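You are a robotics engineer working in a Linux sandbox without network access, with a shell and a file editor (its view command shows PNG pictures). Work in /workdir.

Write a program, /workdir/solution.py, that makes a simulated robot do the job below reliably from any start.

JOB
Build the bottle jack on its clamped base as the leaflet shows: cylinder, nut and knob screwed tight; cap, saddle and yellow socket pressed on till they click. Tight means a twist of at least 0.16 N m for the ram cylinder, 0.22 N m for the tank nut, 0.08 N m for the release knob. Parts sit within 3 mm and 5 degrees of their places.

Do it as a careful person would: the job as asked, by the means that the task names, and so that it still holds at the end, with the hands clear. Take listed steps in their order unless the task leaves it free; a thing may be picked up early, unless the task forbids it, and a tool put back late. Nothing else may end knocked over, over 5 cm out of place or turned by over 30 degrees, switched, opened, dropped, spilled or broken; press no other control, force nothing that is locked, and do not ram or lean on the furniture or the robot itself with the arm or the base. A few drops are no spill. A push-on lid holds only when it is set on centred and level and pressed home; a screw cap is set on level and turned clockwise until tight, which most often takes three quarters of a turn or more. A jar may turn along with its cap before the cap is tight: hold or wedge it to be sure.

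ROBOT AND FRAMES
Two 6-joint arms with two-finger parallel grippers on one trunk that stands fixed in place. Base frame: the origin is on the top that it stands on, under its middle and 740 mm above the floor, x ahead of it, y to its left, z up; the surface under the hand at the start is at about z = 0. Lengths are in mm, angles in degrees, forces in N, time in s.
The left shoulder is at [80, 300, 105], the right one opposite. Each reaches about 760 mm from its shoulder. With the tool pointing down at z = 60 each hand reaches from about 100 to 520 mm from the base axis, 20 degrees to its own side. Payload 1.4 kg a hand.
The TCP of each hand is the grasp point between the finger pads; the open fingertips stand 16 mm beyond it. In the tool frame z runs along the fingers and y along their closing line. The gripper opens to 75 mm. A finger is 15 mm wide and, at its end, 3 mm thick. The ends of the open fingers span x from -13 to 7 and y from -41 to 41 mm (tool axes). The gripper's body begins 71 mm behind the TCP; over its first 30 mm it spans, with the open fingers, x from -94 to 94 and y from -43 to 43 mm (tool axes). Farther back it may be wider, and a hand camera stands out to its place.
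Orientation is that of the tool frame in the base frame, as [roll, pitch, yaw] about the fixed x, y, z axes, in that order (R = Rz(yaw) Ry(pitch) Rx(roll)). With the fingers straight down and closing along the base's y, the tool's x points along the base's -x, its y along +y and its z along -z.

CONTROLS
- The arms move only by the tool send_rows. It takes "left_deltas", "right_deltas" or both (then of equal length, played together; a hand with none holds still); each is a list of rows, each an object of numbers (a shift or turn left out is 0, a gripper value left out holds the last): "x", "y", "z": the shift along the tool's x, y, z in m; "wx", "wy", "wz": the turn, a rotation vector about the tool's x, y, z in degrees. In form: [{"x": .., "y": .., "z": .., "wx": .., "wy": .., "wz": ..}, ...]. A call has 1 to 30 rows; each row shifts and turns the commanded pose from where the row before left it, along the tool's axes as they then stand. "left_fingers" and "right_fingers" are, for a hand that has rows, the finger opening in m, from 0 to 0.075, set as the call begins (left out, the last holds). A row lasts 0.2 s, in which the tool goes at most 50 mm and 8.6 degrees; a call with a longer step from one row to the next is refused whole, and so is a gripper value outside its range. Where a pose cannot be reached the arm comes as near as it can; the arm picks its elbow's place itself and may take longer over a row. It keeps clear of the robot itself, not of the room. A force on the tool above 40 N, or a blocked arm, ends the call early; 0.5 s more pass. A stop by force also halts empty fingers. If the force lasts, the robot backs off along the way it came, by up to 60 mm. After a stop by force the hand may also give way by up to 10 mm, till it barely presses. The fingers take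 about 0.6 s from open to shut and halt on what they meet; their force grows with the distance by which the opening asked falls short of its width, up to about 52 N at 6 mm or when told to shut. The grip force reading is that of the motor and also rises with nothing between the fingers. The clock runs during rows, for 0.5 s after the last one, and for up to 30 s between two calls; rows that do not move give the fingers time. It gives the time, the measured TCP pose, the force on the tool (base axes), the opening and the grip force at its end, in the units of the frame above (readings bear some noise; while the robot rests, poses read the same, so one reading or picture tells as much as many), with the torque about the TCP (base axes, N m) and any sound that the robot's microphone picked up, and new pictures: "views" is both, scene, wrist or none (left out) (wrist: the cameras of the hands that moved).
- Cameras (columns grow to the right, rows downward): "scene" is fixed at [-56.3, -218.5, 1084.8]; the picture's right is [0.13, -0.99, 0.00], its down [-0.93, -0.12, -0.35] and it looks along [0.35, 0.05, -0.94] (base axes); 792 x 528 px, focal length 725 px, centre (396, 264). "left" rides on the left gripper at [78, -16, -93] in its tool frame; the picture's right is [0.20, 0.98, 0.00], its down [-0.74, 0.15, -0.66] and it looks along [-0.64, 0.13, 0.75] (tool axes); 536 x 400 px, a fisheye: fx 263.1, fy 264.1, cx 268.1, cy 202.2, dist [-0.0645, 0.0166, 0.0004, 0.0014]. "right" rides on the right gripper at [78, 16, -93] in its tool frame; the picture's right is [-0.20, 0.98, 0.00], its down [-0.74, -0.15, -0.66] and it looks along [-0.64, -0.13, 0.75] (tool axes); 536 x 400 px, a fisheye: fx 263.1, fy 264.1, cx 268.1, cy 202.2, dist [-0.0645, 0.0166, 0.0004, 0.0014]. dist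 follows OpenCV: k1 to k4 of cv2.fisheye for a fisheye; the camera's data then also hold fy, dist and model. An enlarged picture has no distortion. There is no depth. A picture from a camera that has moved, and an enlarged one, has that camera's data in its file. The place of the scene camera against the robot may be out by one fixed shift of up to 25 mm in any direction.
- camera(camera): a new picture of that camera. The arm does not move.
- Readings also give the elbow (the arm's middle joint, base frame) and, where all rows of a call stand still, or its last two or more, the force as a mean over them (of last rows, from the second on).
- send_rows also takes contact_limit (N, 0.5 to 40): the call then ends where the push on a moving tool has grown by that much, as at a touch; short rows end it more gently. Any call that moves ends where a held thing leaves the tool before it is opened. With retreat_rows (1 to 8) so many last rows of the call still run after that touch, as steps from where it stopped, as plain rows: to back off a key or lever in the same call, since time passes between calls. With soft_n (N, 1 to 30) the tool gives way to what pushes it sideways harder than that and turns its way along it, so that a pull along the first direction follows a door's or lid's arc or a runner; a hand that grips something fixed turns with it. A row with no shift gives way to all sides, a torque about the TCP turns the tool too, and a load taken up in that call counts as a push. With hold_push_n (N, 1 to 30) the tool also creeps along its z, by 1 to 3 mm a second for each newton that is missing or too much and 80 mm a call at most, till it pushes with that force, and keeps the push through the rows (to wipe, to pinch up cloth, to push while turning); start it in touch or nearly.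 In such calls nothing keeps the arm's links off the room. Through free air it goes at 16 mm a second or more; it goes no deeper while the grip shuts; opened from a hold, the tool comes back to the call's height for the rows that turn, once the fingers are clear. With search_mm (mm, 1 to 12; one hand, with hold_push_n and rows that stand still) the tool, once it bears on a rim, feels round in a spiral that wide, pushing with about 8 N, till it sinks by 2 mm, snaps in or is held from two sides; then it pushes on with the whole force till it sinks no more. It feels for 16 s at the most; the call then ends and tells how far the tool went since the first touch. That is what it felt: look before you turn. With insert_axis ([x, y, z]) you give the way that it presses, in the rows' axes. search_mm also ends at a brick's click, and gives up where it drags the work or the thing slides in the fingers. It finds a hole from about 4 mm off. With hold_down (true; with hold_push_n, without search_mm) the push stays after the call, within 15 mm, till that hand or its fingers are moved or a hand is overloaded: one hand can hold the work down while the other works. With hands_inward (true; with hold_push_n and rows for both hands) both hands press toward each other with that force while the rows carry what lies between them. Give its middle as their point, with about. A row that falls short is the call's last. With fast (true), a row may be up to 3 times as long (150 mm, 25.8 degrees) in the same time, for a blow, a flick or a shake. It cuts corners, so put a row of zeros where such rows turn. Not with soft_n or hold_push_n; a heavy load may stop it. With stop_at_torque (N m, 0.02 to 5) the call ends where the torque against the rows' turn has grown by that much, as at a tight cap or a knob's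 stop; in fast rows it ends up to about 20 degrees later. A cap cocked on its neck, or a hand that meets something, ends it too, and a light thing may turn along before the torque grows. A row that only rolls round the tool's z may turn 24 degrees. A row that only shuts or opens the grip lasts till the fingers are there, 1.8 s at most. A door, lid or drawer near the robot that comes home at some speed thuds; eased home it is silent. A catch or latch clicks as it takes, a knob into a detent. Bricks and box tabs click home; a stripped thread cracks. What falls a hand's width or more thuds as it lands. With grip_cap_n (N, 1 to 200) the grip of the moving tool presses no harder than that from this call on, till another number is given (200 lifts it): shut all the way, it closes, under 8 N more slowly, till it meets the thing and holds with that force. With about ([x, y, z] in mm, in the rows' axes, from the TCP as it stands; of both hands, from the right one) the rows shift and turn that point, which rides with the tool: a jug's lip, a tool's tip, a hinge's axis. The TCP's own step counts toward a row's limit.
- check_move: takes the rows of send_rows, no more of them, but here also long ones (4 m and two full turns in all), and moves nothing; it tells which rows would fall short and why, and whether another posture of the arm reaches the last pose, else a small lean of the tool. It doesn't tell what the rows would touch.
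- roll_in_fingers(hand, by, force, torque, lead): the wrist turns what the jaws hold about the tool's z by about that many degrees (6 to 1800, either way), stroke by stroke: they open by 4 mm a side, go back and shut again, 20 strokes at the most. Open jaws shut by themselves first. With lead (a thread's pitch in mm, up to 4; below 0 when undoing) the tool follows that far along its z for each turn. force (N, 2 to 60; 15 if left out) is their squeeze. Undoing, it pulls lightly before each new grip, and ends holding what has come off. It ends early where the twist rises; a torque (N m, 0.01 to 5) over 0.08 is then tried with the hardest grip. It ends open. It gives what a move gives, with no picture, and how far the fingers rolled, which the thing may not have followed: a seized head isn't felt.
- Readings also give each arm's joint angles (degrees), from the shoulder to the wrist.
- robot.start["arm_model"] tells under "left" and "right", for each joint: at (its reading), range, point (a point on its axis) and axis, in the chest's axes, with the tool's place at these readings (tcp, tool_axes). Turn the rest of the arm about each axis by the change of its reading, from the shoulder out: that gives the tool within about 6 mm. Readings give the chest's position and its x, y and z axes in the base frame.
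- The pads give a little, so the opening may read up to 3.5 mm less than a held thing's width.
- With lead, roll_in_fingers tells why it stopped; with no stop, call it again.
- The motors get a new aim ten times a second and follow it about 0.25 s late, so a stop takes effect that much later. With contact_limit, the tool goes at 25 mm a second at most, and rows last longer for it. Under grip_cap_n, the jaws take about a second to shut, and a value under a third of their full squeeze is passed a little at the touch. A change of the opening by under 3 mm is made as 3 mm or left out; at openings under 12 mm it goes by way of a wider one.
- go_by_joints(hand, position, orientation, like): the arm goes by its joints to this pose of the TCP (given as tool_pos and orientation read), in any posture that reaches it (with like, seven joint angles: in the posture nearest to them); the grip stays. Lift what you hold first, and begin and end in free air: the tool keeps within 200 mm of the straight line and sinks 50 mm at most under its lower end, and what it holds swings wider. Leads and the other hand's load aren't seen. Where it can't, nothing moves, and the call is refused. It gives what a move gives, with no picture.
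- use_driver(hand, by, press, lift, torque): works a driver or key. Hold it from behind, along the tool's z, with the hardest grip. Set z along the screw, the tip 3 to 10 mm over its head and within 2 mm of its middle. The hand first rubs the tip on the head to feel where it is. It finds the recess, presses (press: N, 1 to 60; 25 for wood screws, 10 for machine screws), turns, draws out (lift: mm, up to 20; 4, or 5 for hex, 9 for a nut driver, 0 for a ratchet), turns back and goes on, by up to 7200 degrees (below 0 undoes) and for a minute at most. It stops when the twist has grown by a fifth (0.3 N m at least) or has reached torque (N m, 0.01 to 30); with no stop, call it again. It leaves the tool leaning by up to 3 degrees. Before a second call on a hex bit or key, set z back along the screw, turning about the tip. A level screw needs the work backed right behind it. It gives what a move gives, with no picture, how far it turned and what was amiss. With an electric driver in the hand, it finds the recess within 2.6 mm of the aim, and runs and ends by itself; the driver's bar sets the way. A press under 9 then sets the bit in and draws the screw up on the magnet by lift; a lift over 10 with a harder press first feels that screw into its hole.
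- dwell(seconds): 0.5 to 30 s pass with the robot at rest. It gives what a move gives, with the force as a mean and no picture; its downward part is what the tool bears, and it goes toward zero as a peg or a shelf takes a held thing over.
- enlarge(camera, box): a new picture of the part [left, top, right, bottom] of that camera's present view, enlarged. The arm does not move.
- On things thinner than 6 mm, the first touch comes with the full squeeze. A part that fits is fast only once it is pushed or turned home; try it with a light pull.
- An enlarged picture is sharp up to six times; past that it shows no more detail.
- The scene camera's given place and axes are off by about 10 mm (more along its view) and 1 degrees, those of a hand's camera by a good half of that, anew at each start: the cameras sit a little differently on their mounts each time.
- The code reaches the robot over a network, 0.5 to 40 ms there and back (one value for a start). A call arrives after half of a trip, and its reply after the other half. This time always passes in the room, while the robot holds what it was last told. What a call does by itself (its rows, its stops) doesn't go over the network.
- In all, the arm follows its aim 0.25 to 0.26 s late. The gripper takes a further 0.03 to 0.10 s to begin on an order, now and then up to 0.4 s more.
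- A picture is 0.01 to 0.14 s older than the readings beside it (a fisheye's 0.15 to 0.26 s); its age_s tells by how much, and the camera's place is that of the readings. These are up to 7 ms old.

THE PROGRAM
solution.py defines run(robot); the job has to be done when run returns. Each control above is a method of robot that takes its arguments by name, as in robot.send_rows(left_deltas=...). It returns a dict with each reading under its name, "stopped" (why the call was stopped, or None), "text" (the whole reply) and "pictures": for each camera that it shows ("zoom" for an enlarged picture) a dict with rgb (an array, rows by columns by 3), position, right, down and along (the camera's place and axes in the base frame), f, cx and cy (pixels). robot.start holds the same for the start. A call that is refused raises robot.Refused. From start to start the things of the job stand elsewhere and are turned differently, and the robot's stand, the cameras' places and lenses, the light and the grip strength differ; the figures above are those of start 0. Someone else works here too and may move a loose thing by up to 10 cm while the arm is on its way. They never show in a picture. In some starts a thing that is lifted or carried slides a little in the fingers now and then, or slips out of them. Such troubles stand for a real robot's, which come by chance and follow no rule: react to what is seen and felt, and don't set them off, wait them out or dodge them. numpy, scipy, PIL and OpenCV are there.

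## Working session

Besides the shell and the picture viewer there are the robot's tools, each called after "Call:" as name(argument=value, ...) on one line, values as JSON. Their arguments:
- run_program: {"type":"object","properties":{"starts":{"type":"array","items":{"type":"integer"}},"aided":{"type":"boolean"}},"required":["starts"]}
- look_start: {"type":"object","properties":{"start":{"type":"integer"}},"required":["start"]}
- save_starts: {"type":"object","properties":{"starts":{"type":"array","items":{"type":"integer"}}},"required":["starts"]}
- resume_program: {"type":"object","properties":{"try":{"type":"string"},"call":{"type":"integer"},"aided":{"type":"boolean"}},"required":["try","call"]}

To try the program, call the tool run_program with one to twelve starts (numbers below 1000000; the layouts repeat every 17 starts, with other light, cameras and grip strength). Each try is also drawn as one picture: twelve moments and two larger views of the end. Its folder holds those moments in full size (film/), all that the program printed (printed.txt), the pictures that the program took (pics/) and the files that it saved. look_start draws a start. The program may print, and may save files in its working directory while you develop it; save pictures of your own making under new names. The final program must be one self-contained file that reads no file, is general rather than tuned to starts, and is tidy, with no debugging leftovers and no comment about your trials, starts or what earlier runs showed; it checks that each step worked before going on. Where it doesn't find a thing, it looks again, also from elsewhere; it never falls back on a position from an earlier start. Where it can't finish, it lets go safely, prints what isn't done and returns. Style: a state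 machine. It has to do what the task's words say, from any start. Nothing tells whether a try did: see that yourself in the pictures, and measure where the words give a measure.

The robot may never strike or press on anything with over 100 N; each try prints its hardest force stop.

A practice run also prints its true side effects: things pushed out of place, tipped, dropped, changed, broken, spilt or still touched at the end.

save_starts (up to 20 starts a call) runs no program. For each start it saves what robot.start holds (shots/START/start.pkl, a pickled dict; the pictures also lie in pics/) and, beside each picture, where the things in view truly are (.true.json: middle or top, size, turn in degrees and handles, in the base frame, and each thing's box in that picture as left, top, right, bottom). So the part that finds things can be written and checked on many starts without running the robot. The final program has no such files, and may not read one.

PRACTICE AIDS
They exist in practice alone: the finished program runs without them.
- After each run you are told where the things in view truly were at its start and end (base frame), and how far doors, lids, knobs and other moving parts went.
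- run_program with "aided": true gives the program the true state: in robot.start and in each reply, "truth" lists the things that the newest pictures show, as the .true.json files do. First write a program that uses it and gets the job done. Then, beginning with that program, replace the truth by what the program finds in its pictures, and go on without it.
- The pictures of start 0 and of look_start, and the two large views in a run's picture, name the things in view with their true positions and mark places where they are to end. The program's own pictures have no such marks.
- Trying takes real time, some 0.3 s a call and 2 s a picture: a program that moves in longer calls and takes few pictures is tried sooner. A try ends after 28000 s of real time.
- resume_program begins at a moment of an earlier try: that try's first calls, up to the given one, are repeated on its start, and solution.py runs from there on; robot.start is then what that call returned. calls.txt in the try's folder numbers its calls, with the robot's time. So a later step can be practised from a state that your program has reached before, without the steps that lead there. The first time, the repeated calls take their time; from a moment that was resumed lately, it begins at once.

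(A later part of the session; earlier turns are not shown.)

View /workdir/w/leaf.png

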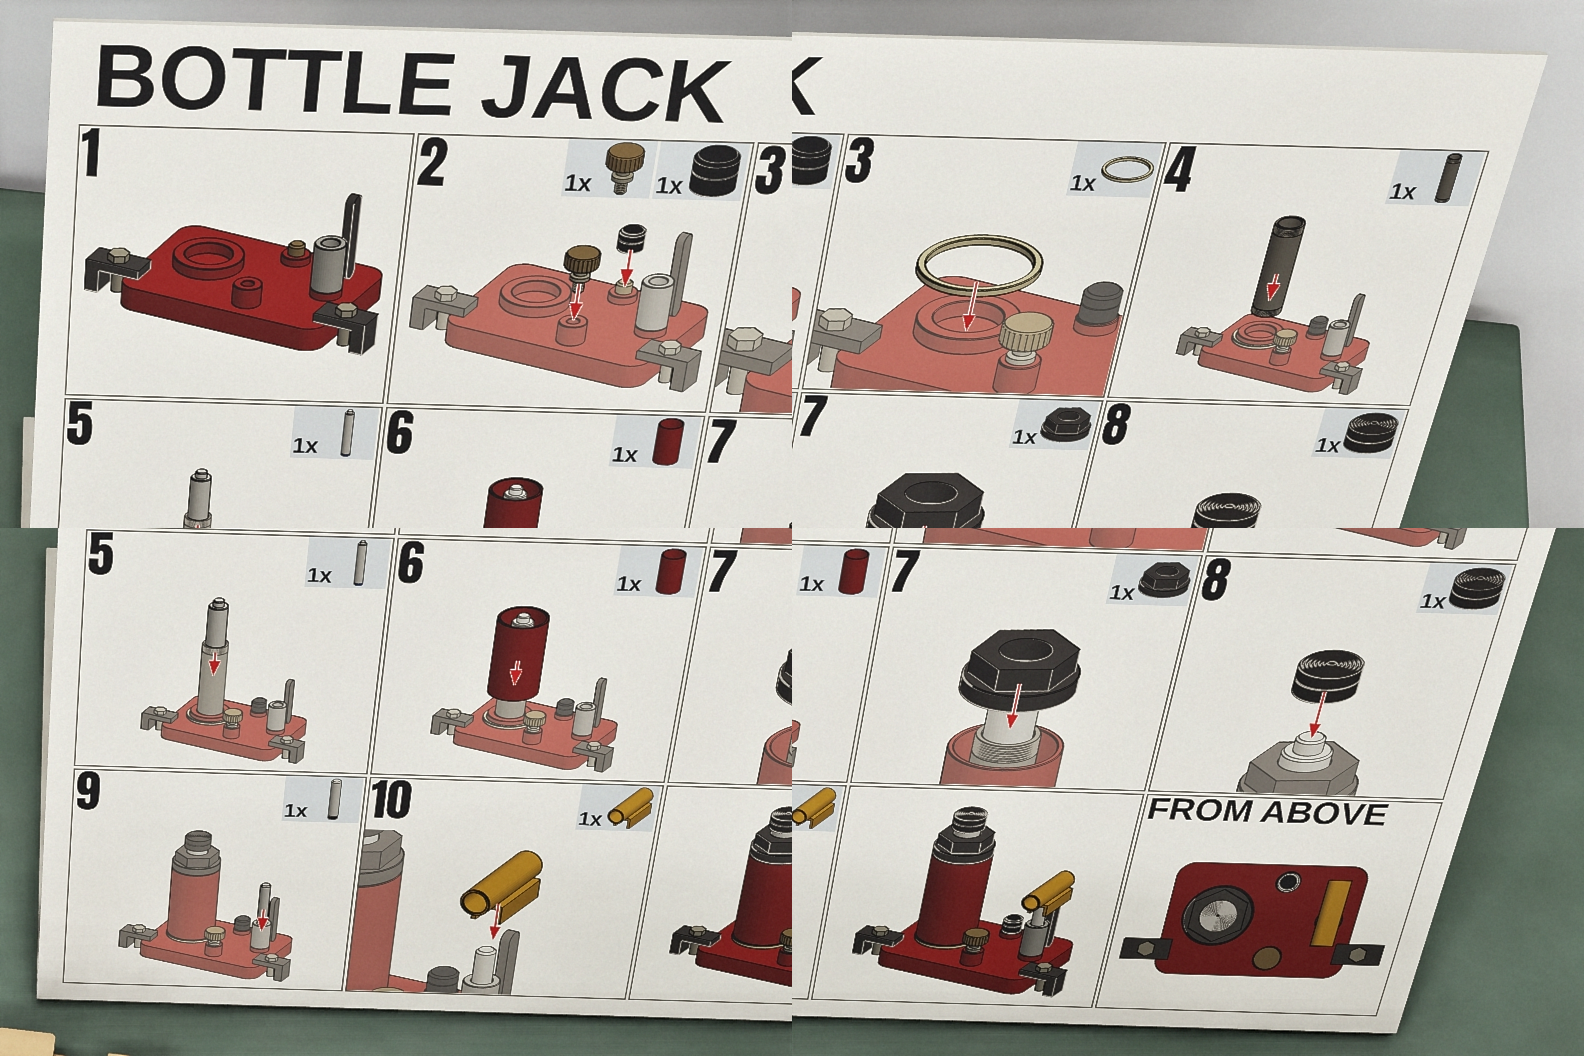

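View /workdir/w/parts.png

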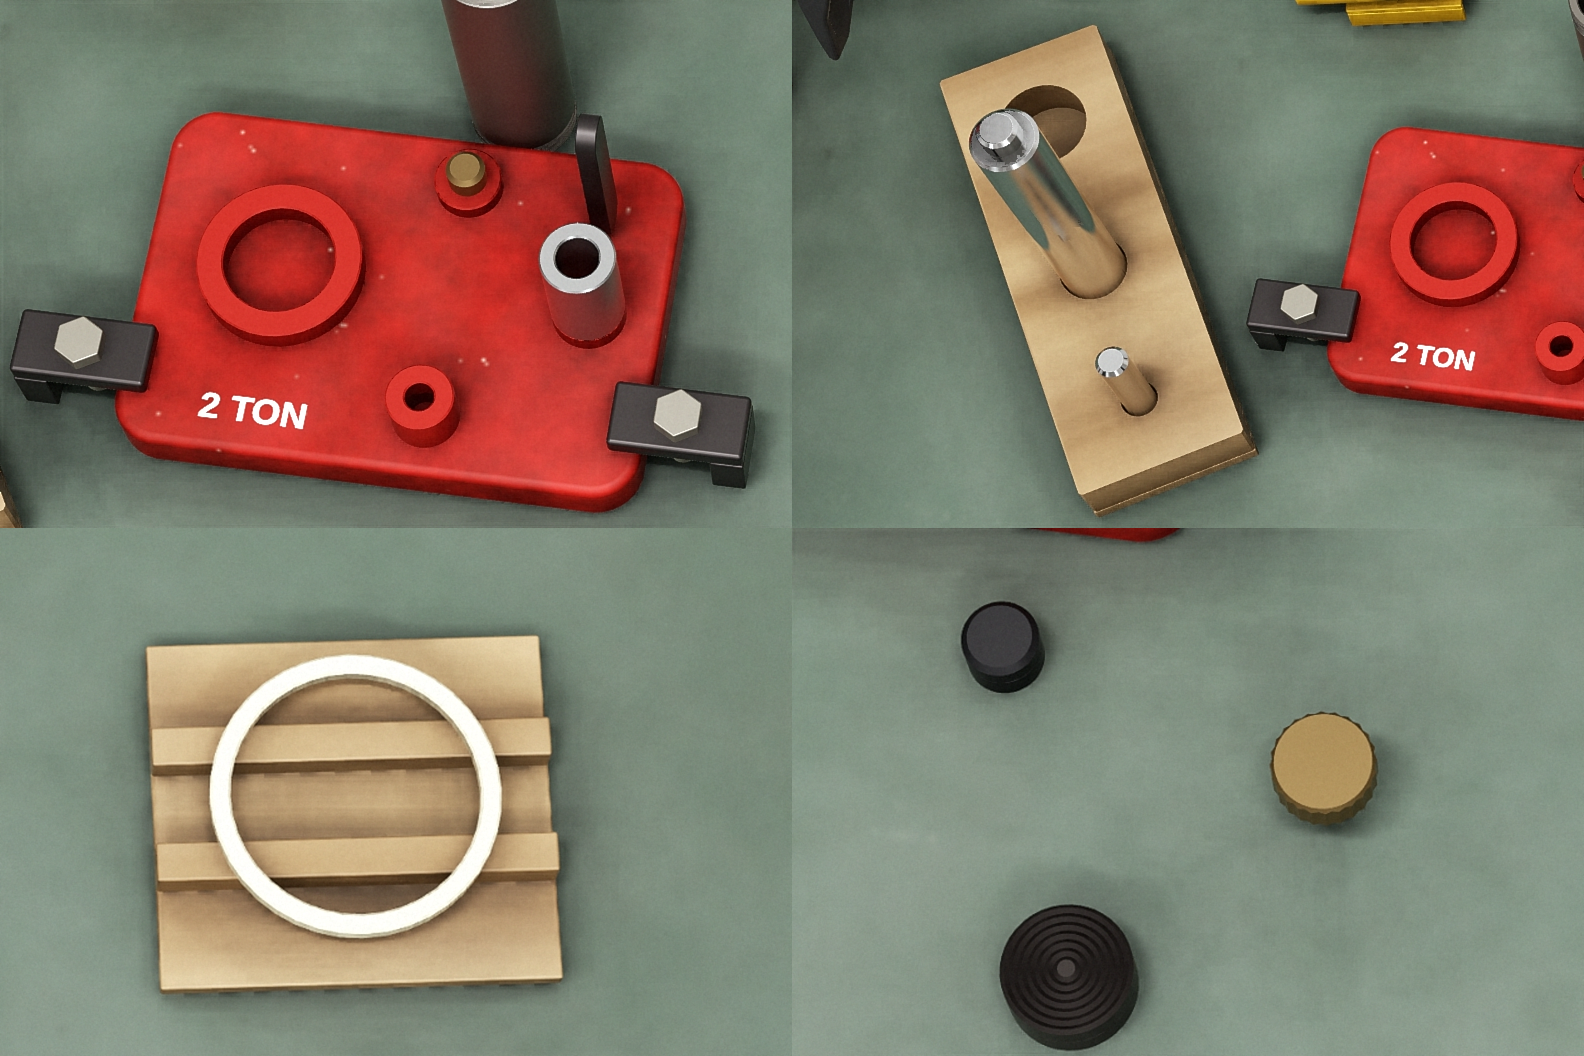

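```bash
cd /workdir
cat > solution.py <<'E'
import numpy as np, cv2, time
def save(n,p): cv2.imwrite(n+'.png',p['rgb'][:,:,::-1])
def run(robot):
    def s(tag,rows,**k):
        t=time.time()
        r=robot.send_rows(right_deltas=rows,**k)
        print(tag,r['t'],r['right_tool_pos'],r['right_orientation'],r['right_ft_force'],r['right_wrist_torque'],r['right_joint angles'],r['stopped'],round(time.time()-t,2))
        return r
    s('z',[{}]);s('z',[{}])
    s('mv',[{'x':0.025,'y':-0.02}]*3)
    for i in range(3): s('z',[{}])
    for i in range(10): s('y+1',[{'y':0.001}])
    for i in range(10): s('y-1',[{'y':-0.001}])
    for i in range(10): s('x+1',[{'x':0.001}])
    for i in range(10): s('x-1',[{'x':-0.001}])
    for i in range(10): s('z+1',[{'z':0.001}])
    for i in range(10): s('z-1',[{'z':-0.001}])
    for i in range(5): s('wz+1',[{'wz':1}])
    for i in range(5): s('wz-1',[{'wz':-1}])
    r=robot.dwell(seconds=5);print(r['text']);print(r.keys())
    for b in ([0,0,536,400],[168,125,368,275],[300,20,500,170],[223,167,313,233]):
        t=time.time()
        r=robot.enlarge(camera='right',box=b)
        print(r['text'],{k:(v if k!='rgb' else v.shape) for k,v in r['pictures']['zoom'].items()},time.time()-t)
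    t=time.time()
    r=robot.camera(camera='right');print({k:(v if k!='rgb' else v.shape) for k,v in r['pictures']['right'].items()},time.time()-t,r['taken'])
    print(robot.check_move(right_deltas=[{'z':-0.1}]))
E
```

```text
(no output)
```

Call:
run_program(starts=[0], aided=true)

```text
start 0: the program ran to its end; ended at 62 s after 83 calls; force stops 0; side effects: none; picture: runs/005_start0/film.png
truly, at the start (base frame, mm): tank seal middle [282.0, -246.0, 14.0], turned -81.0 degrees; jack ram middle [345.0, 170.0, 77.0], turned -59.0 degrees; oil tank middle [410.0, 345.0, 50.0], turned -23.0 degrees; pump plunger middle [295.0, 140.0, 36.0], turned -59.0 degrees; overload valve cap middle [285.0, -39.0, 8.0], turned 4.0 degrees; release knob middle [260.0, -119.0, 17.0], turned 131.0 degrees; ram cylinder middle [442.0, -23.0, 56.0], turned 68.0 degrees; tank nut middle [113.0, 35.0, 12.0], turned -74.0 degrees; jack saddle middle [210.0, -67.0, 8.0], turned 104.0 degrees; handle socket middle [484.0, 89.0, 16.0], turned -169.0 degrees; valve stand middle [430.0, -200.0, 11.0], turned -90.0 degrees; tube rack middle [351.0, 174.0, 13.0], turned -59.0 degrees; seal rest middle [282.0, -246.0, 6.0], turned -81.0 degrees; leaflet middle [599.0, -386.0, 133.0], turned -84.0 degrees
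truly, at the end (base frame, mm): tank seal middle [282.0, -246.0, 14.0], turned -81.0 degrees; jack ram middle [345.0, 170.0, 77.0], turned -59.0 degrees; oil tank middle [410.0, 345.0, 50.0], turned -23.0 degrees; pump plunger middle [295.0, 140.0, 36.0], turned -59.0 degrees; overload valve cap middle [285.0, -39.0, 8.0], turned 4.0 degrees; release knob middle [260.0, -119.0, 17.0], turned 131.0 degrees; ram cylinder middle [442.0, -23.0, 56.0], turned 68.0 degrees; tank nut middle [113.0, 35.0, 12.0], turned -74.0 degrees; jack saddle middle [210.0, -67.0, 8.0], turned 104.0 degrees; handle socket middle [484.0, 89.0, 16.0], turned -169.0 degrees; tube rack middle [351.0, 174.0, 13.0], turned -59.0 degrees; seal rest middle [282.0, -246.0, 6.0], turned -81.0 degrees; valve stand middle [430.0, -200.0, 11.0], turned -90.0 degrees; leaflet middle [599.0, -386.0, 133.0], turned -84.0 degrees
0.5894522666931152 
{'stopped': None, 'text': 'right hand would fall short: row 1 (row 1: joint 4 at its end (1 is at the shoulder); short by 55.0 mm and 0.0 degrees; no clear posture reaches the last pose from here; it does with the tool turned by [0.0, -15.0, 0.0] degrees about the base axes)', 'right hand would fall short': 'row 1 (row 1: joint 4 at its end (1 is at the shoulder); short by 55.0 mm and 0.0 degrees; no clear posture reaches the last pose from here; it does with the tool turned by [0.0, -15.0, 0.0] degrees about the base axes)', 'truth': [{'name': 'tank seal', 'centre': [282.0, -246.0, 14.0], 'size': [58.0, 58.0, 4.0], 'yaw': -81.0, 'tilt': 0, 'foot_top_z': [12.0, 16.0]}, {'name': 'jack ram', 'centre': [345.0, 170.0, 77.0], 'size': [24.0, 24.0, 142.0], 'yaw': -59.0, 'tilt': 0, 'foot_top_z': [6.0, 148.0]}, {'name': 'oil tank', 'centre': [410.0, 345.0, 50.0], 'size':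 [56.0, 56.0, 100.0], 'yaw': -23.0, 'tilt': 0, 'foot_top_z': [0.0, 100.0]}, {'name': 'pump plunger', 'centre': [295.0, 140.0, 36.0], 'size': [12.0, 12.0, 60.0], 'yaw': -59.0, 'tilt': 0, 'foot_top_z': [6.0, 66.0]}, {'name': 'overload valve cap', 'centre': [285.0, -39.0, 8.0], 'size': [18.0, 18.0, 15.0], 'yaw': 4.0, 'tilt': 0, 'foot_top_z': [0.0, 15.0]}, {'name': 'release knob', 'centre': [260.0, -119.0, 17.0], 'size': [24.0, 24.0, 33.0], 'yaw': 131.0, 'tilt': 0, 'foot_top_z': [0.0, 33.0]}, {'name': 'ram cylinder', 'centre': [442.0, -23.0, 56.0], 'size': [32.0, 32.0, 112.0], 'yaw': 68.0, 'tilt': 0, 'foot_top_z': [0.0, 112.0]}, {'name': 'tank nut', 'centre': [113.0, 35.0, 12.0], 'size': [56.0, 56.0, 23.0], 'yaw': -74.0, 'tilt': 0, 'foot_top_z': [0.0, 23.0]}, {'name': 'jack saddle', 'centre': [210.0, -67.0, 8.0], 'size': [30.0, 30.0, 16.0], 'yaw': 104.0, 'tilt': 0, 'foot_top_z': [0.0, 16.0]}, {'name': 'handle socket', 'centre': [484.0, 89.0, 16.0], 'size': [19.0, 64.0, 32.0], 'yaw': -169.0, 'tilt': 0, 'foot_top_z': [0.0, 32.0]}, {'name': 'tube rack', 'centre': [351.0, 174.0, 13.0], 'size': [64.0, 186.0, 26.0], 'yaw': -59.0, 'tilt': 0, 'foot_top_z': [0.0, 26.0]}, {'name': 'seal rest', 'centre': [282.0, -246.0, 6.0], 'size': [80.0, 72.0, 12.0], 'yaw': -81.0, 'tilt': 0, 'foot_top_z': [0.0, 12.0]}, {'name': 'valve stand', 'centre': [430.0, -200.0, 11.0], 'size': [90.0, 64.0, 22.0], 'yaw': -90.0, 'tilt': 0, 'foot_top_z': [0.0, 22.0]}, {'name': 'leaflet', 'centre': [599.0, -386.0, 133.0], 'size': [420.0, 193.0, 265.0], 'yaw': -84.0, 'tilt': 0, 'foot_top_z': [0.0, 265.0]}], 'pictures': {}}
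```

```bash
cd /workdir; cat runs/005_start0/printed.txt | tr -d ',' | head -76
```

```text
z 0.8 [397.4 -297.2 120.9] [179.7 -1.8 -179.1] [-0.2 0.0 0.4] [0.01 0.02 0.0] [0.4 26.4 0.0 73.2 82.2 89.7 -0.5] None 0.32
z 1.5 [397.4 -297.2 120.9] [179.7 -1.8 -179.1] [0.1 0.7 -0.1] [0.0 0.01 0.01] [0.4 26.4 0.0 73.2 82.2 89.7 -0.5] None 0.29
mv 2.6 [326.1 -357.7 122.2] [179.6 -1.9 -179.3] [4.5 -1.5 1.8] [0.02 0.06 -0.07] [-10.4 11.2 0.0 93.3 77.4 90.0 -11.1] None 0.43
z 3.4 [325.1 -356.9 121.5] [179.6 -2.0 -179.3] [1.8 0.3 1.0] [-0.02 -0.04 0.0] [-10.4 11.1 0.0 93.5 77.4 90.0 -11.1] None 0.27
z 4.1 [325.1 -356.9 121.5] [179.6 -2.0 -179.3] [1.5 0.0 0.4] [0.0 -0.01 -0.02] [-10.4 11.1 0.0 93.6 77.4 90.0 -11.1] None 0.27
z 4.8 [325.0 -356.9 121.5] [179.6 -2.0 -179.3] [1.3 -0.9 0.3] [-0.01 0.04 -0.02] [-10.4 11.1 0.0 93.6 77.4 90.0 -11.1] None 0.28
y+1 5.5 [324.5 -357.0 122.0] [179.6 -2.0 -179.3] [1.5 -1.1 2.0] [0.0 -0.01 -0.08] [-10.3 10.9 0.0 93.7 77.4 90.0 -11.1] None 0.27
y+1 6.3 [324.4 -355.9 122.1] [179.6 -2.0 -179.1] [2.4 -1.0 0.9] [0.0 0.02 0.03] [-10.2 10.8 0.0 93.7 77.5 90.0 -11.0] None 0.56
y+1 7.0 [323.6 -355.8 122.4] [179.6 -1.9 -179.1] [1.2 -1.2 0.1] [-0.01 0.02 0.02] [-10.2 10.6 0.0 94.0 77.4 90.0 -11.1] None 0.28
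y+1 7.7 [323.7 -355.4 122.1] [179.6 -1.9 -179.1] [1.4 -0.4 0.6] [0.01 0.02 -0.02] [-10.1 10.6 0.0 94.0 77.4 90.0 -11.0] None 0.27
y+1 8.5 [323.7 -354.6 122.2] [179.6 -2.0 -179.0] [0.4 0.0 0.2] [-0.02 0.03 0.02] [-9.9 10.6 0.0 94.0 77.4 90.0 -10.9] None 0.28
y+1 9.2 [323.9 -353.0 122.4] [179.6 -1.9 -179.0] [-0.1 0.2 0.5] [-0.02 -0.05 0.0] [-9.6 10.6 0.0 94.0 77.4 90.0 -10.6] None 0.29
y+1 9.9 [324.0 -351.6 122.3] [179.6 -1.9 -179.0] [2.2 -0.8 0.4] [0.01 0.0 0.01] [-9.4 10.5 0.0 94.0 77.4 90.0 -10.3] None 0.28
y+1 10.7 [324.0 -351.7 122.3] [179.6 -1.9 -179.0] [1.8 -1.2 0.9] [0.0 0.0 0.05] [-9.4 10.6 0.0 94.0 77.4 90.0 -10.3] None 0.28
y+1 11.4 [324.3 -350.2 122.5] [179.6 -1.9 -179.1] [0.9 0.2 -0.5] [-0.03 -0.02 -0.01] [-9.1 10.5 0.0 94.0 77.4 90.0 -10.0] None 0.51
y+1 12.1 [324.3 -350.2 122.5] [179.6 -1.9 -179.1] [1.7 -0.8 0.1] [0.02 0.0 0.05] [-9.1 10.5 0.0 94.0 77.4 90.0 -10.1] None 0.26
y-1 12.9 [324.2 -351.0 122.4] [179.6 -2.0 -179.2] [-3.0 0.8 -1.0] [-0.01 -0.01 0.0] [-9.3 10.6 0.0 94.0 77.4 90.0 -10.1] None 0.27
y-1 13.6 [324.7 -351.2 122.3] [179.6 -1.8 -179.2] [1.2 0.3 0.9] [0.03 0.03 -0.04] [-9.3 10.6 0.0 94.0 77.3 90.0 -10.1] None 0.28
y-1 14.3 [324.3 -351.0 122.7] [179.6 -1.9 -179.2] [1.3 0.4 0.3] [-0.01 -0.01 0.01] [-9.3 10.5 0.0 94.0 77.4 90.0 -10.1] None 0.27
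y-1 15.1 [324.2 -351.5 122.7] [179.6 -1.9 -179.2] [1.9 -0.2 0.2] [-0.01 -0.01 0.01] [-9.4 10.5 0.0 94.0 77.4 90.0 -10.2] None 0.27
y-1 15.8 [323.7 -352.2 122.1] [179.6 -1.9 -179.2] [1.1 0.8 -0.3] [0.01 0.01 -0.02] [-9.6 10.5 0.0 94.2 77.3 90.0 -10.3] None 0.28
y-1 16.5 [323.5 -353.4 122.1] [179.6 -1.9 -179.2] [3.2 0.4 1.1] [0.02 0.01 -0.07] [-9.7 10.4 0.0 94.2 77.3 90.0 -10.5] None 0.55
y-1 17.3 [323.1 -354.9 122.0] [179.6 -1.9 -179.2] [-0.5 -0.1 -0.5] [-0.04 -0.02 -0.05] [-10.0 10.5 0.0 94.2 77.3 90.0 -10.8] None 0.29
y-1 18.0 [323.5 -355.8 122.0] [179.6 -1.8 -179.2] [0.1 0.8 -0.8] [0.01 -0.03 -0.03] [-10.2 10.5 0.0 94.2 77.2 90.0 -11.0] None 0.28
y-1 18.7 [323.5 -355.7 122.1] [179.6 -1.9 -179.2] [0.3 0.7 0.6] [0.01 0.01 0.0] [-10.2 10.5 0.0 94.2 77.2 90.0 -11.0] None 0.27
y-1 19.5 [323.1 -356.8 122.3] [179.6 -1.9 -179.2] [-0.8 0.4 0.5] [-0.02 -0.03 -0.02] [-10.4 10.5 0.0 94.1 77.3 90.0 -11.2] None 0.28
x+1 20.2 [323.0 -356.8 122.3] [179.6 -1.9 -179.2] [0.0 0.1 -0.5] [-0.01 -0.04 -0.01] [-10.4 10.5 0.0 94.1 77.3 90.0 -11.2] None 0.28
x+1 20.9 [323.0 -357.1 122.4] [179.6 -1.9 -179.2] [0.4 0.1 0.6] [-0.02 -0.01 0.01] [-10.4 10.4 0.0 94.1 77.3 90.0 -11.2] None 0.3
x+1 21.7 [322.0 -357.5 122.7] [179.6 -1.8 -179.2] [1.7 0.4 0.7] [0.02 0.01 -0.07] [-10.5 10.1 0.0 94.4 77.3 90.0 -11.3] None 0.53
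x+1 22.4 [320.3 -357.1 122.1] [179.6 -1.9 -179.2] [0.4 -0.2 0.5] [0.01 0.02 -0.01] [-10.5 9.9 0.0 94.8 77.2 90.0 -11.3] None 0.29
x+1 23.1 [320.0 -357.4 122.5] [179.6 -1.9 -179.2] [1.6 -0.7 0.6] [0.02 -0.03 0.01] [-10.6 9.8 0.0 94.8 77.2 90.0 -11.4] None 0.29
x+1 23.9 [318.1 -358.1 122.0] [179.6 -2.0 -179.2] [-0.2 0.7 -0.7] [-0.04 0.0 -0.03] [-10.7 9.6 0.0 95.3 77.2 90.0 -11.6] None 0.29
x+1 24.6 [316.5 -357.6 122.5] [179.6 -1.9 -179.2] [0.7 -0.3 0.6] [0.05 0.02 -0.02] [-10.7 9.1 0.0 95.7 77.1 90.0 -11.5] None 0.27
x+1 25.3 [316.2 -357.7 122.9] [179.6 -1.8 -179.1] [3.0 -0.2 0.2] [0.0 0.01 0.01] [-10.7 9.0 0.0 95.7 77.2 90.0 -11.6] None 0.29
x+1 26.1 [315.1 -357.7 122.3] [179.6 -1.9 -179.2] [3.0 -0.1 1.7] [0.02 0.02 -0.01] [-10.8 8.7 0.0 96.1 77.0 90.0 -11.6] None 0.3
x+1 26.8 [314.4 -357.4 122.6] [179.6 -1.8 -179.1] [3.9 -1.4 1.2] [-0.02 -0.04 -0.01] [-10.8 8.6 0.0 96.2 77.1 90.0 -11.7] None 0.53
x-1 27.5 [314.5 -357.9 122.5] [179.6 -1.9 -179.2] [-4.7 0.9 -1.5] [0.0 -0.01 -0.02] [-10.9 8.7 0.0 96.1 77.1 90.0 -11.7] None 0.34
x-1 28.3 [315.6 -357.9 123.5] [179.7 -1.7 -179.2] [-1.2 1.2 -0.8] [-0.01 -0.01 0.0] [-10.8 8.7 0.0 95.9 77.1 90.0 -11.7] None 0.28
x-1 29.0 [316.3 -358.2 123.5] [179.7 -1.6 -179.2] [-1.9 0.4 -0.4] [0.02 0.0 -0.02] [-10.9 8.8 0.0 95.7 77.1 90.0 -11.7] None 0.31
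x-1 29.7 [317.5 -358.4 123.3] [179.7 -1.6 -179.2] [-1.7 0.2 -0.8] [-0.02 -0.01 -0.02] [-10.9 9.0 0.0 95.5 77.1 90.0 -11.7] None 0.29
x-1 30.5 [318.1 -358.8 123.5] [179.7 -1.6 -179.2] [-1.4 0.6 -0.8] [0.0 0.03 -0.02] [-10.9 9.2 0.0 95.3 77.1 90.0 -11.7] None 0.32
x-1 31.2 [319.6 -358.6 123.5] [179.7 -1.6 -179.1] [-1.6 0.0 0.3] [-0.03 -0.04 0.01] [-10.8 9.5 0.0 95.0 77.2 90.0 -11.7] None 0.29
x-1 31.9 [320.2 -358.4 123.4] [179.7 -1.6 -179.1] [-1.1 -1.2 -0.4] [0.03 0.01 -0.02] [-10.7 9.6 0.0 94.8 77.2 90.0 -11.7] None 0.5
x-1 32.7 [320.6 -358.2 122.6] [179.6 -1.7 -179.0] [-0.9 0.6 -0.4] [-0.05 -0.02 0.0] [-10.7 9.8 0.0 94.8 77.2 90.0 -11.7] None 0.27
x-1 33.4 [322.0 -358.5 122.7] [179.7 -1.7 -179.0] [-0.3 -0.1 -0.4] [-0.01 -0.03 0.0] [-10.7 10.1 0.0 94.4 77.2 90.0 -11.6] None 0.28
x-1 34.1 [323.1 -358.8 122.8] [179.7 -1.6 -179.1] [2.3 -0.5 0.1] [0.0 0.01 0.0] [-10.7 10.4 0.0 94.1 77.2 90.0 -11.6] None 0.3
z+1 34.9 [323.5 -359.0 122.6] [179.7 -1.5 -179.1] [1.3 0.2 1.5] [0.04 0.01 0.01] [-10.7 10.4 0.0 94.1 77.1 90.0 -11.6] None 0.29
z+1 35.6 [323.8 -358.9 122.0] [179.7 -1.5 -179.1] [0.2 0.1 0.8] [0.02 0.06 -0.01] [-10.7 10.4 0.0 94.2 76.9 90.0 -11.6] None 0.3
z+1 36.3 [323.9 -359.0 121.6] [179.7 -1.5 -179.1] [-0.1 0.2 0.9] [0.02 0.02 0.01] [-10.7 10.4 0.0 94.3 76.8 90.0 -11.6] None 0.28
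z+1 37.1 [323.0 -358.7 119.2] [179.7 -1.7 -179.1] [0.8 -0.5 0.2] [0.04 0.0 -0.04] [-10.7 10.4 0.0 94.9 76.4 90.0 -11.6] None 0.52
z+1 37.8 [323.0 -358.7 118.9] [179.6 -1.8 -179.1] [-1.9 -0.5 -0.3] [0.01 0.0 0.01] [-10.7 10.4 0.0 94.9 76.4 90.0 -11.6] None 0.31
z+1 38.5 [323.8 -358.3 117.7] [179.7 -1.6 -179.1] [1.0 -0.3 0.0] [0.01 0.0 0.01] [-10.6 10.4 0.0 95.1 76.1 90.0 -11.5] None 0.32
z+1 39.3 [323.6 -358.4 116.9] [179.7 -1.6 -179.1] [-0.4 -0.5 0.3] [0.02 0.02 0.04] [-10.6 10.4 0.0 95.3 75.9 90.0 -11.5] None 0.29
z+1 40.0 [323.6 -358.6 116.3] [179.7 -1.6 -179.1] [1.7 -0.3 0.2] [0.03 0.0 -0.02] [-10.7 10.4 0.0 95.5 75.7 90.0 -11.5] None 1.9
z+1 40.7 [323.4 -358.0 114.3] [179.7 -1.7 -179.1] [0.8 0.2 0.6] [0.01 -0.01 0.03] [-10.6 10.4 0.0 96.0 75.3 90.0 -11.5] None 0.36
z+1 41.5 [323.3 -358.2 114.3] [179.7 -1.7 -179.1] [0.0 -0.5 0.5] [0.03 0.05 0.0] [-10.6 10.4 0.0 96.0 75.3 90.0 -11.5] None 0.29
z-1 42.2 [323.3 -358.2 114.2] [179.7 -1.7 -179.1] [-0.3 -1.0 0.0] [0.0 0.02 0.01] [-10.6 10.4 0.0 96.0 75.3 90.0 -11.5] None 0.54
z-1 42.9 [323.1 -358.3 114.3] [179.6 -1.7 -179.1] [-0.5 0.4 -0.1] [-0.02 -0.01 -0.02] [-10.6 10.4 0.0 96.0 75.4 90.0 -11.5] None 0.3
z-1 43.7 [322.8 -358.3 115.2] [179.6 -1.8 -179.1] [-2.7 -0.2 -1.1] [0.0 -0.01 -0.01] [-10.6 10.5 0.0 95.8 75.6 90.0 -11.5] None 0.29
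z-1 44.4 [322.9 -358.2 115.7] [179.6 -1.8 -179.1] [-3.9 1.5 -1.3] [-0.03 -0.03 0.04] [-10.6 10.5 0.0 95.6 75.8 90.0 -11.5] None 0.43
z-1 45.1 [323.5 -359.4 117.7] [179.7 -1.6 -179.2] [2.1 0.0 0.7] [0.02 0.01 -0.02] [-10.8 10.4 0.0 95.2 76.1 90.0 -11.6] None 0.3
z-1 45.9 [323.4 -358.7 118.3] [179.7 -1.7 -179.1] [-0.6 0.7 -0.3] [-0.02 0.02 0.03] [-10.7 10.4 0.0 95.0 76.3 90.0 -11.5] None 0.29
z-1 46.6 [323.3 -359.0 119.1] [179.7 -1.7 -179.2] [-1.4 0.5 -0.2] [0.02 -0.02 -0.01] [-10.8 10.4 0.0 94.9 76.4 90.0 -11.6] None 0.3
z-1 47.3 [322.9 -358.8 119.5] [179.6 -1.8 -179.1] [-0.5 -0.2 -0.6] [-0.03 -0.04 -0.04] [-10.7 10.4 0.0 94.8 76.6 90.0 -11.6] None 0.68
z-1 48.1 [322.6 -358.6 120.1] [179.6 -1.8 -179.1] [0.2 -0.4 0.3] [0.0 -0.02 -0.03] [-10.7 10.4 0.0 94.6 76.8 90.0 -11.6] None 0.34
z-1 48.8 [322.6 -358.4 120.8] [179.6 -1.9 -179.1] [-1.0 0.9 -0.9] [-0.02 0.02 0.02] [-10.7 10.4 0.0 94.5 77.0 90.0 -11.6] None 0.29
wz+1 49.5 [322.5 -358.6 123.1] [179.6 -1.8 -179.8] [-0.7 0.7 -1.6] [-0.01 -0.04 0.02] [-10.8 10.4 0.0 94.0 77.5 90.0 -11.0] None 0.35
wz+1 50.3 [322.9 -357.9 123.1] [179.7 -1.8 179.2] [-4.2 0.7 -1.9] [-0.01 -0.03 0.06] [-10.8 10.5 0.0 93.9 77.5 90.0 -10.0] None 0.37
wz+1 51.0 [323.0 -358.3 123.2] [179.7 -1.8 178.4] [-1.2 0.2 -0.6] [-0.01 -0.03 -0.01] [-11.0 10.5 0.0 93.9 77.4 90.0 -9.3] None 0.29
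wz+1 51.7 [322.5 -358.7 123.3] [179.7 -1.8 177.3] [-1.3 -0.1 -0.7] [-0.04 -0.05 0.02] [-11.2 10.5 0.0 93.9 77.5 90.0 -8.5] None 0.37
wz+1 52.5 [322.5 -358.5 123.3] [179.8 -1.8 176.1] [-0.3 0.6 -0.5] [0.02 -0.02 0.0] [-11.4 10.5 0.0 93.9 77.4 90.0 -7.4] None 0.62
wz-1 53.2 [322.6 -358.5 123.3] [179.8 -1.7 176.7] [-0.4 0.7 -0.6] [-0.01 0.0 -0.01] [-11.2 10.5 0.0 93.9 77.4 90.0 -8.0] None 0.29
wz-1 53.9 [322.7 -358.7 123.3] [179.7 -1.7 177.5] [-1.3 0.1 -0.7] [-0.01 -0.02 -0.01] [-11.2 10.5 0.0 93.8 77.4 90.0 -8.7] None 0.31
wz-1 54.7 [322.8 -358.8 123.3] [179.7 -1.7 178.4] [0.3 0.0 0.3] [0.01 0.01 -0.04] [-11.1 10.5 0.0 93.8 77.4 90.0 -9.5] None 0.28
wz-1 55.4 [323.3 -359.1 122.9] [179.7 -1.7 179.7] [1.1 0.2 0.3] [0.0 0.0 -0.05] [-11.0 10.5 0.0 94.0 77.3 90.0 -10.7] None 0.29
wz-1 56.1 [323.3 -358.8 123.0] [179.7 -1.7 -179.5] [0.5 0.1 0.4] [-0.02 -0.03 0.0] [-10.8 10.5 0.0 94.0 77.3 90.0 -11.3] None 0.29
```

```bash
cd /workdir; sed -n '97,104p' runs/005_start0/printed.txt | cut -c1-420; ls runs/005_start0/pics; python3 -c "
import cv2,numpy as np,glob
g=[cv2.imread(f) for f in sorted(glob.glob('runs/005_start0/pics/*zoom.png'))]
print([x.shape for x in g])
g=[cv2.resize(x,(536,400)) for x in g]
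g[3]=cv2.imread(sorted(glob.glob('runs/005_start0/pics/*right.png'))[-1])
cv2.imwrite('/workdir/w/t.png',np.vstack([np.hstack(g[:2]),np.hstack(g[2:])]))"
```

```text
chest axes: [[1.0, 0.0, 0.0], [0.0, 1.0, 0.0], [0.0, 0.0, 1.0]]
dict_keys(['stopped', 'text', 't', 'left_tool_pos', 'left_orientation', 'left_ft_force', 'left_mean force', 'left_wrist_torque', 'left_gripper_width', 'left_grip_force', 'left_joint angles', 'left_elbow', 'right_tool_pos', 'right_orientation', 'right_ft_force', 'right_mean force', 'right_wrist_torque', 'right_gripper_width', 'right_grip_force', 'right_joint angles', 'right_elbow', 'chest position', 'chest axes', 'tru
0.48 times; it has an f, cx and cy of its own {'position': array([ 248.3, -343.7,  218.9]), 'right': array([ 1.936e-01,  9.811e-01, -5.000e-04]), 'down': array([ 0.7598, -0.1496,  0.6327]), 'along': array([ 0.6206, -0.1229, -0.7745]), 'f': 125.0, 'cx': 267.8, 'cy': 267.8, 'age_s': 0.215, 'rgb': (536, 536, 3)} 0.9528071880340576
2.43 times; it has an f, cx and cy of its own {'position': array([ 248.3, -343.7,  218.9]), 'right': array([ 1.936e-01,  9.811e-01, -5.000e-04]), 'down': array([ 0.7598, -0.1496,  0.6327]), 'along': array([ 0.6206, -0.1229, -0.7745]), 'f': 639.6, 'cx': 268.2, 'cy': 274.0, 'age_s': 0.221, 'rgb': (536, 536, 3)} 0.5662908554077148
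1.01 times; it has an f, cx and cy of its own {'position': array([ 248.3, -343.7,  218.9]), 'right': array([ 1.936e-01,  9.811e-01, -5.000e-04]), 'down': array([ 0.7598, -0.1496,  0.6327]), 'along': array([ 0.6206, -0.1229, -0.7745]), 'f': 265.1, 'cx': -32.8, 'cy': 568.4, 'age_s': 0.218, 'rgb': (536, 536, 3)} 0.6425104141235352
5.84 times; it has an f, cx and cy of its own {'position': array([ 248.3, -343.7,  218.9]), 'right': array([ 1.936e-01,  9.811e-01, -5.000e-04]), 'down': array([ 0.7598, -0.1496,  0.6327]), 'along': array([ 0.6206, -0.1229, -0.7745]), 'f': 1537.0, 'cx': 268.6, 'cy': 281.0, 'age_s': 0.225, 'rgb': (536, 536, 3)} 0.5631015300750732
{'position': array([ 248.3, -343.7,  218.9]), 'right': array([ 1.936e-01,  9.811e-01, -5.000e-04]), 'down': array([ 0.7598, -0.1496,  0.6327]), 'along': array([ 0.6206, -0.1229, -0.7745]), 'f': 263.1, 'cx': 268.1, 'cy': 202.2, 'fy': 264.1, 'dist': array([-0.0645,  0.0166,  0.0004,  0.0014]), 'model': 'fisheye', 'age_s': 0.221, 'rgb': (400, 536, 3)} 0.5894522666931152 
{'stopped': None, 'text': 'right hand would fall short: row 1 (row 1: joint 4 at its end (1 is at the shoulder); short by 55.0 mm and 0.0 degrees; no clear posture reaches the last pose from here; it does with the tool turned by [0.0, -15.0, 0.0] degrees about the base axes)', 'right hand would fall short': 'row 1 (row 1: joint 4 at its end (1 is at the shoulder); short by 55.0 mm and 0.0 degrees; no clear posture re
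000_left.json
000_left.png
000_right.json
000_right.png
000_scene.json
000_scene.png
089_zoom.json
089_zoom.png
090_zoom.json
090_zoom.png
091_zoom.json
091_zoom.png
092_zoom.json
092_zoom.png
093_right.json
093_right.png
[(536, 536, 3), (536, 536, 3), (536, 536, 3), (536, 536, 3)]
```

View /workdir/w/t.png

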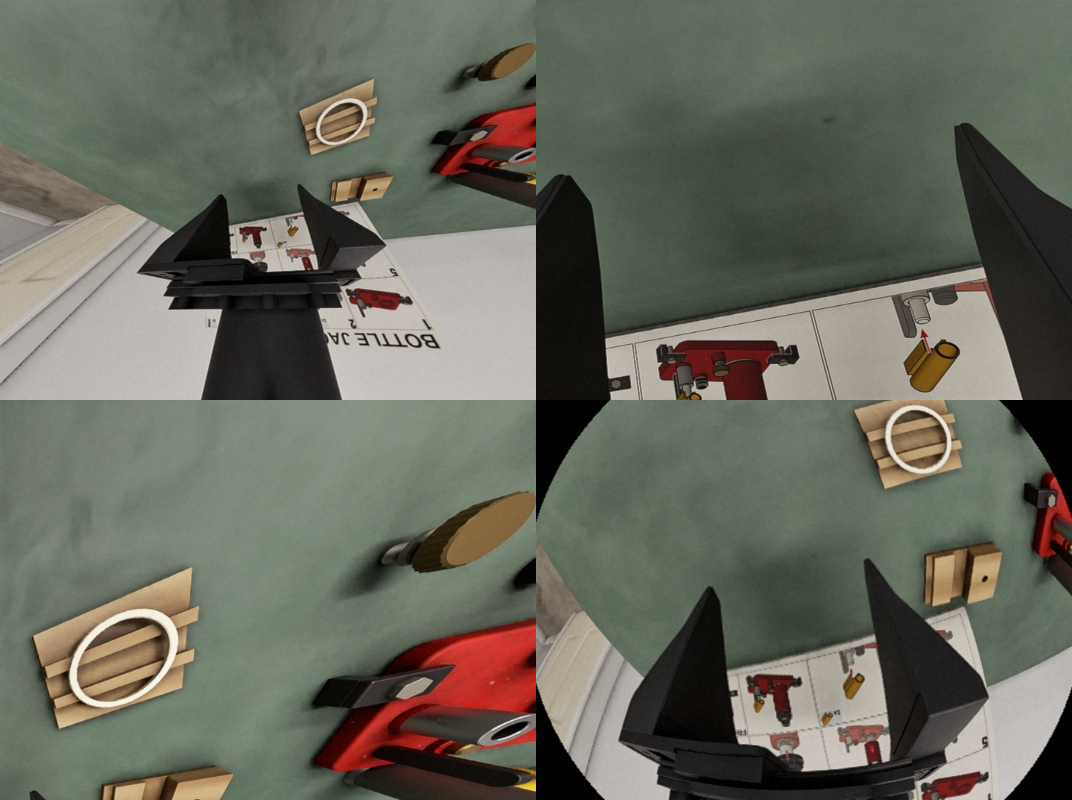

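```bash
cd /workdir
cat > solution.py <<'E'
import numpy as np, cv2, time, pickle
def run(robot):
    S=robot.start['pictures']['scene']
    def pr(X):
        d=np.array(X)-S['position'];z=d@S['along']
        return S['cx']+S['f']*(d@S['right'])/z,S['cy']+S['f']*(d@S['down'])/z,z
    out={}
    def zoom(n,X,r):
        u,v,z=pr(X);h=max(r*S['f']/z,30)
        b=[u-1.5*h,v-h,u+1.5*h,v+h]
        try: out[n]=robot.enlarge(camera='scene',box=[int(x) for x in b])['pictures']['zoom']
        except robot.Refused as e: print(n,e)
    T={t['name']:t for t in robot.start['truth']}
    for h in ('left','right'):
        zoom('g'+h,np.array(robot.start[h+'_tool_pos'])+[10,0,70],130)
    out['read']={k:v for k,v in robot.start.items() if k!='pictures'}
    robot.send_rows(left_deltas=[{'z':-0.03}],right_deltas=[{'z':-0.01}])
    r=robot.send_rows(right_deltas=[{'x':0.025,'y':-0.033}]*11,left_deltas=[{'x':0.025,'y':0.033}]*11)
    for t in robot.camera(camera='scene')['truth']: T[t['name']]=t
    for n,t in T.items():
        if n!='leaflet': zoom(n,t['centre'],max(t['size'])/2+45)
    zoom('base',[340,T['valve stand']['centre'][1]+200,30],125)
    out['truth']=T
    pickle.dump(out,open('out.pkl','wb'))
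E
```

```text
(no output)
```

Call:
run_program(starts=[4,6,8,16], aided=true)

```text
start 4: the program ran to its end; ended at 4 s after 19 calls; force stops 0; side effects: none; picture: runs/006_start4/film.png
truly, at the start (base frame, mm): tank seal middle [169.0, -168.0, 14.0], turned -93.0 degrees; jack ram middle [399.0, 313.0, 77.0], turned -91.0 degrees; oil tank middle [161.0, 176.0, 50.0], turned -74.0 degrees; pump plunger middle [341.0, 314.0, 36.0], turned -91.0 degrees; overload valve cap middle [476.0, 182.0, 8.0], turned 10.0 degrees; release knob middle [519.0, -110.0, 17.0], turned 119.0 degrees; ram cylinder middle [169.0, 437.0, 56.0], turned 34.0 degrees; tank nut middle [244.0, 327.0, 12.0], turned 95.0 degrees; jack saddle middle [264.0, -317.0, 8.0], turned 95.0 degrees; handle socket middle [305.0, -93.0, 16.0], turned 53.0 degrees; tube rack middle [406.0, 313.0, 13.0], turned -91.0 degrees; valve stand middle [430.0, -100.0, 11.0], turned -90.0 degrees; leaflet middle [659.0, -187.0, 133.0], turned -88.0 degrees; seal rest middle [169.0, -168.0, 6.0], turned -93.0 degrees
truly, at the end (base frame, mm): tank seal middle [169.0, -168.0, 14.0], turned -93.0 degrees; jack ram middle [399.0, 313.0, 77.0], turned -91.0 degrees; oil tank middle [161.0, 176.0, 50.0], turned -74.0 degrees; pump plunger middle [341.0, 314.0, 36.0], turned -91.0 degrees; overload valve cap middle [476.0, 182.0, 8.0], turned 10.0 degrees; release knob middle [519.0, -110.0, 17.0], turned 119.0 degrees; ram cylinder middle [169.0, 437.0, 56.0], turned 34.0 degrees; tank nut middle [244.0, 327.0, 12.0], turned 95.0 degrees; jack saddle middle [264.0, -317.0, 8.0], turned 95.0 degrees; handle socket middle [305.0, -93.0, 16.0], turned 53.0 degrees
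gleft -6 is not a number from 0 to 792
ram cylinder 562 is not a number from 0 to 528

start 6: the program ran to its end; ended at 4 s after 19 calls; force stops 0; side effects: none; picture: runs/006_start6/film.png
truly, at the start (base frame, mm): tank seal middle [278.0, -222.0, 14.0], turned -68.0 degrees; jack ram middle [283.0, 209.0, 77.0], turned -90.0 degrees; oil tank middle [481.0, 207.0, 50.0], turned 62.0 degrees; pump plunger middle [225.0, 209.0, 36.0], turned -90.0 degrees; overload valve cap middle [326.0, -237.0, 11.0], turned 71.0 degrees; release knob middle [272.0, -57.0, 17.0], turned 75.0 degrees; ram cylinder middle [310.0, 372.0, 56.0], turned 106.0 degrees; tank nut middle [535.0, 337.0, 12.0], turned 135.0 degrees; jack saddle middle [512.0, 99.0, 8.0], turned 45.0 degrees; handle socket middle [174.0, 4.0, 16.0], turned -172.0 degrees; tube rack middle [290.0, 209.0, 13.0], turned -90.0 degrees; seal rest middle [278.0, -222.0, 6.0], turned -68.0 degrees; valve stand middle [430.0, -150.0, 11.0], turned -90.0 degrees; leaflet middle [599.0, -186.0, 133.0], turned -95.0 degrees
truly, at the end (base frame, mm): tank seal middle [278.0, -222.0, 14.0], turned -68.0 degrees; jack ram middle [283.0, 209.0, 77.0], turned -90.0 degrees; oil tank middle [481.0, 207.0, 50.0], turned 62.0 degrees; pump plunger middle [225.0, 209.0, 36.0], turned -90.0 degrees; overload valve cap middle [326.0, -237.0, 11.0], turned 71.0 degrees; release knob middle [272.0, -57.0, 17.0], turned 75.0 degrees; ram cylinder middle [310.0, 372.0, 56.0], turned 106.0 degrees; tank nut middle [535.0, 337.0, 12.0], turned 135.0 degrees; jack saddle middle [512.0, 99.0, 8.0], turned 45.0 degrees; handle socket middle [174.0, 4.0, 16.0], turned -172.0 degrees

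start 8: the program ran to its end; ended at 4 s after 19 calls; force stops 0; side effects: none; picture: runs/006_start8/film.png
truly, at the start (base frame, mm): tank seal middle [243.0, -230.0, 14.0], turned -126.0 degrees; jack ram middle [406.0, 132.0, 77.0], turned -94.0 degrees; oil tank middle [333.0, 353.0, 50.0], turned -5.0 degrees; pump plunger middle [348.0, 135.0, 36.0], turned -94.0 degrees; overload valve cap middle [421.0, -114.0, 8.0], turned -178.0 degrees; release knob middle [245.0, 41.0, 9.0], turned -109.0 degrees; ram cylinder middle [440.0, 304.0, 56.0], turned 49.0 degrees; tank nut middle [153.0, 125.0, 12.0], turned 98.0 degrees; jack saddle middle [166.0, -38.0, 8.0], turned -58.0 degrees; handle socket middle [145.0, -100.0, 16.0], turned 67.0 degrees; valve stand middle [380.0, -200.0, 11.0], turned -90.0 degrees; leaflet middle [575.0, -297.0, 133.0], turned -94.0 degrees; tube rack middle [413.0, 131.0, 13.0], turned -94.0 degrees; seal rest middle [243.0, -230.0, 6.0], turned -126.0 degrees
truly, at the end (base frame, mm): tank seal middle [243.0, -230.0, 14.0], turned -126.0 degrees; jack ram middle [406.0, 132.0, 77.0], turned -94.0 degrees; oil tank middle [333.0, 353.0, 50.0], turned -5.0 degrees; pump plunger middle [348.0, 135.0, 36.0], turned -94.0 degrees; overload valve cap middle [421.0, -114.0, 8.0], turned -178.0 degrees; release knob middle [245.0, 41.0, 9.0], turned -109.0 degrees; ram cylinder middle [440.0, 304.0, 56.0], turned 49.0 degrees; tank nut middle [153.0, 125.0, 12.0], turned 98.0 degrees; jack saddle middle [166.0, -38.0, 8.0], turned -58.0 degrees; handle socket middle [145.0, -100.0, 16.0], turned 67.0 degrees
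gleft -21 is not a number from 0 to 528

start 16: the program ran to its end; ended at 4 s after 19 calls; force stops 0; side effects: none; picture: runs/006_start16/film.png
truly, at the start (base frame, mm): tank seal middle [336.0, -587.0, 14.0], turned -104.0 degrees; jack ram middle [464.0, -117.0, 77.0], turned -68.0 degrees; oil tank middle [132.0, -1.0, 50.0], turned -28.0 degrees; pump plunger middle [411.0, -139.0, 36.0], turned -68.0 degrees; overload valve cap middle [227.0, -358.0, 8.0], turned 155.0 degrees; release knob middle [477.0, -268.0, 17.0], turned -67.0 degrees; ram cylinder middle [174.0, -209.0, 56.0], turned 60.0 degrees; tank nut middle [230.0, -288.0, 12.0], turned 93.0 degrees; jack saddle middle [258.0, -482.0, 8.0], turned -162.0 degrees; handle socket middle [557.0, -295.0, 16.0], turned 52.0 degrees; tube rack middle [471.0, -114.0, 13.0], turned -68.0 degrees; valve stand middle [430.0, -500.0, 11.0], turned -90.0 degrees; seal rest middle [336.0, -587.0, 6.0], turned -104.0 degrees; leaflet middle [588.0, -573.0, 133.0], turned -93.0 degrees
truly, at the end (base frame, mm): tank seal middle [336.0, -587.0, 14.0], turned -104.0 degrees; jack ram middle [464.0, -117.0, 77.0], turned -68.0 degrees; pump plunger middle [411.0, -139.0, 36.0], turned -68.0 degrees; overload valve cap middle [227.0, -358.0, 8.0], turned 155.0 degrees; release knob middle [477.0, -268.0, 17.0], turned -67.0 degrees; ram cylinder middle [174.0, -209.0, 56.0], turned 60.0 degrees; tank nut middle [230.0, -288.0, 12.0], turned 93.0 degrees; jack saddle middle [258.0, -482.0, 8.0], turned -162.0 degrees; handle socket middle [557.0, -295.0, 16.0], turned 52.0 degrees; seal rest middle [336.0, -587.0, 6.0], turned -104.0 degrees; valve stand middle [430.0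, -500.0, 11.0], turned -90.0 degrees
gleft -5 is not a number from 0 to 528
```

```bash
cd /workdir; ls -d runs/*; ls -la --time-style=full-iso runs/*/out.pkl
```

```text
runs/002_start1
runs/003_start0
runs/004_start0
runs/005_start0
runs/006_start16
runs/006_start4
runs/006_start6
runs/006_start8
-rw-r--r-- 1 agent agent 18830347 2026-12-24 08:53:34.669824526 +0000 runs/006_start16/out.pkl
-rw-r--r-- 1 agent agent 17575315 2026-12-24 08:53:35.861824473 +0000 runs/006_start4/out.pkl
-rw-r--r-- 1 agent agent 20085107 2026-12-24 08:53:39.125824326 +0000 runs/006_start6/out.pkl
-rw-r--r-- 1 agent agent 18830205 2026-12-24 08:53:37.049824419 +0000 runs/006_start8/out.pkl
```

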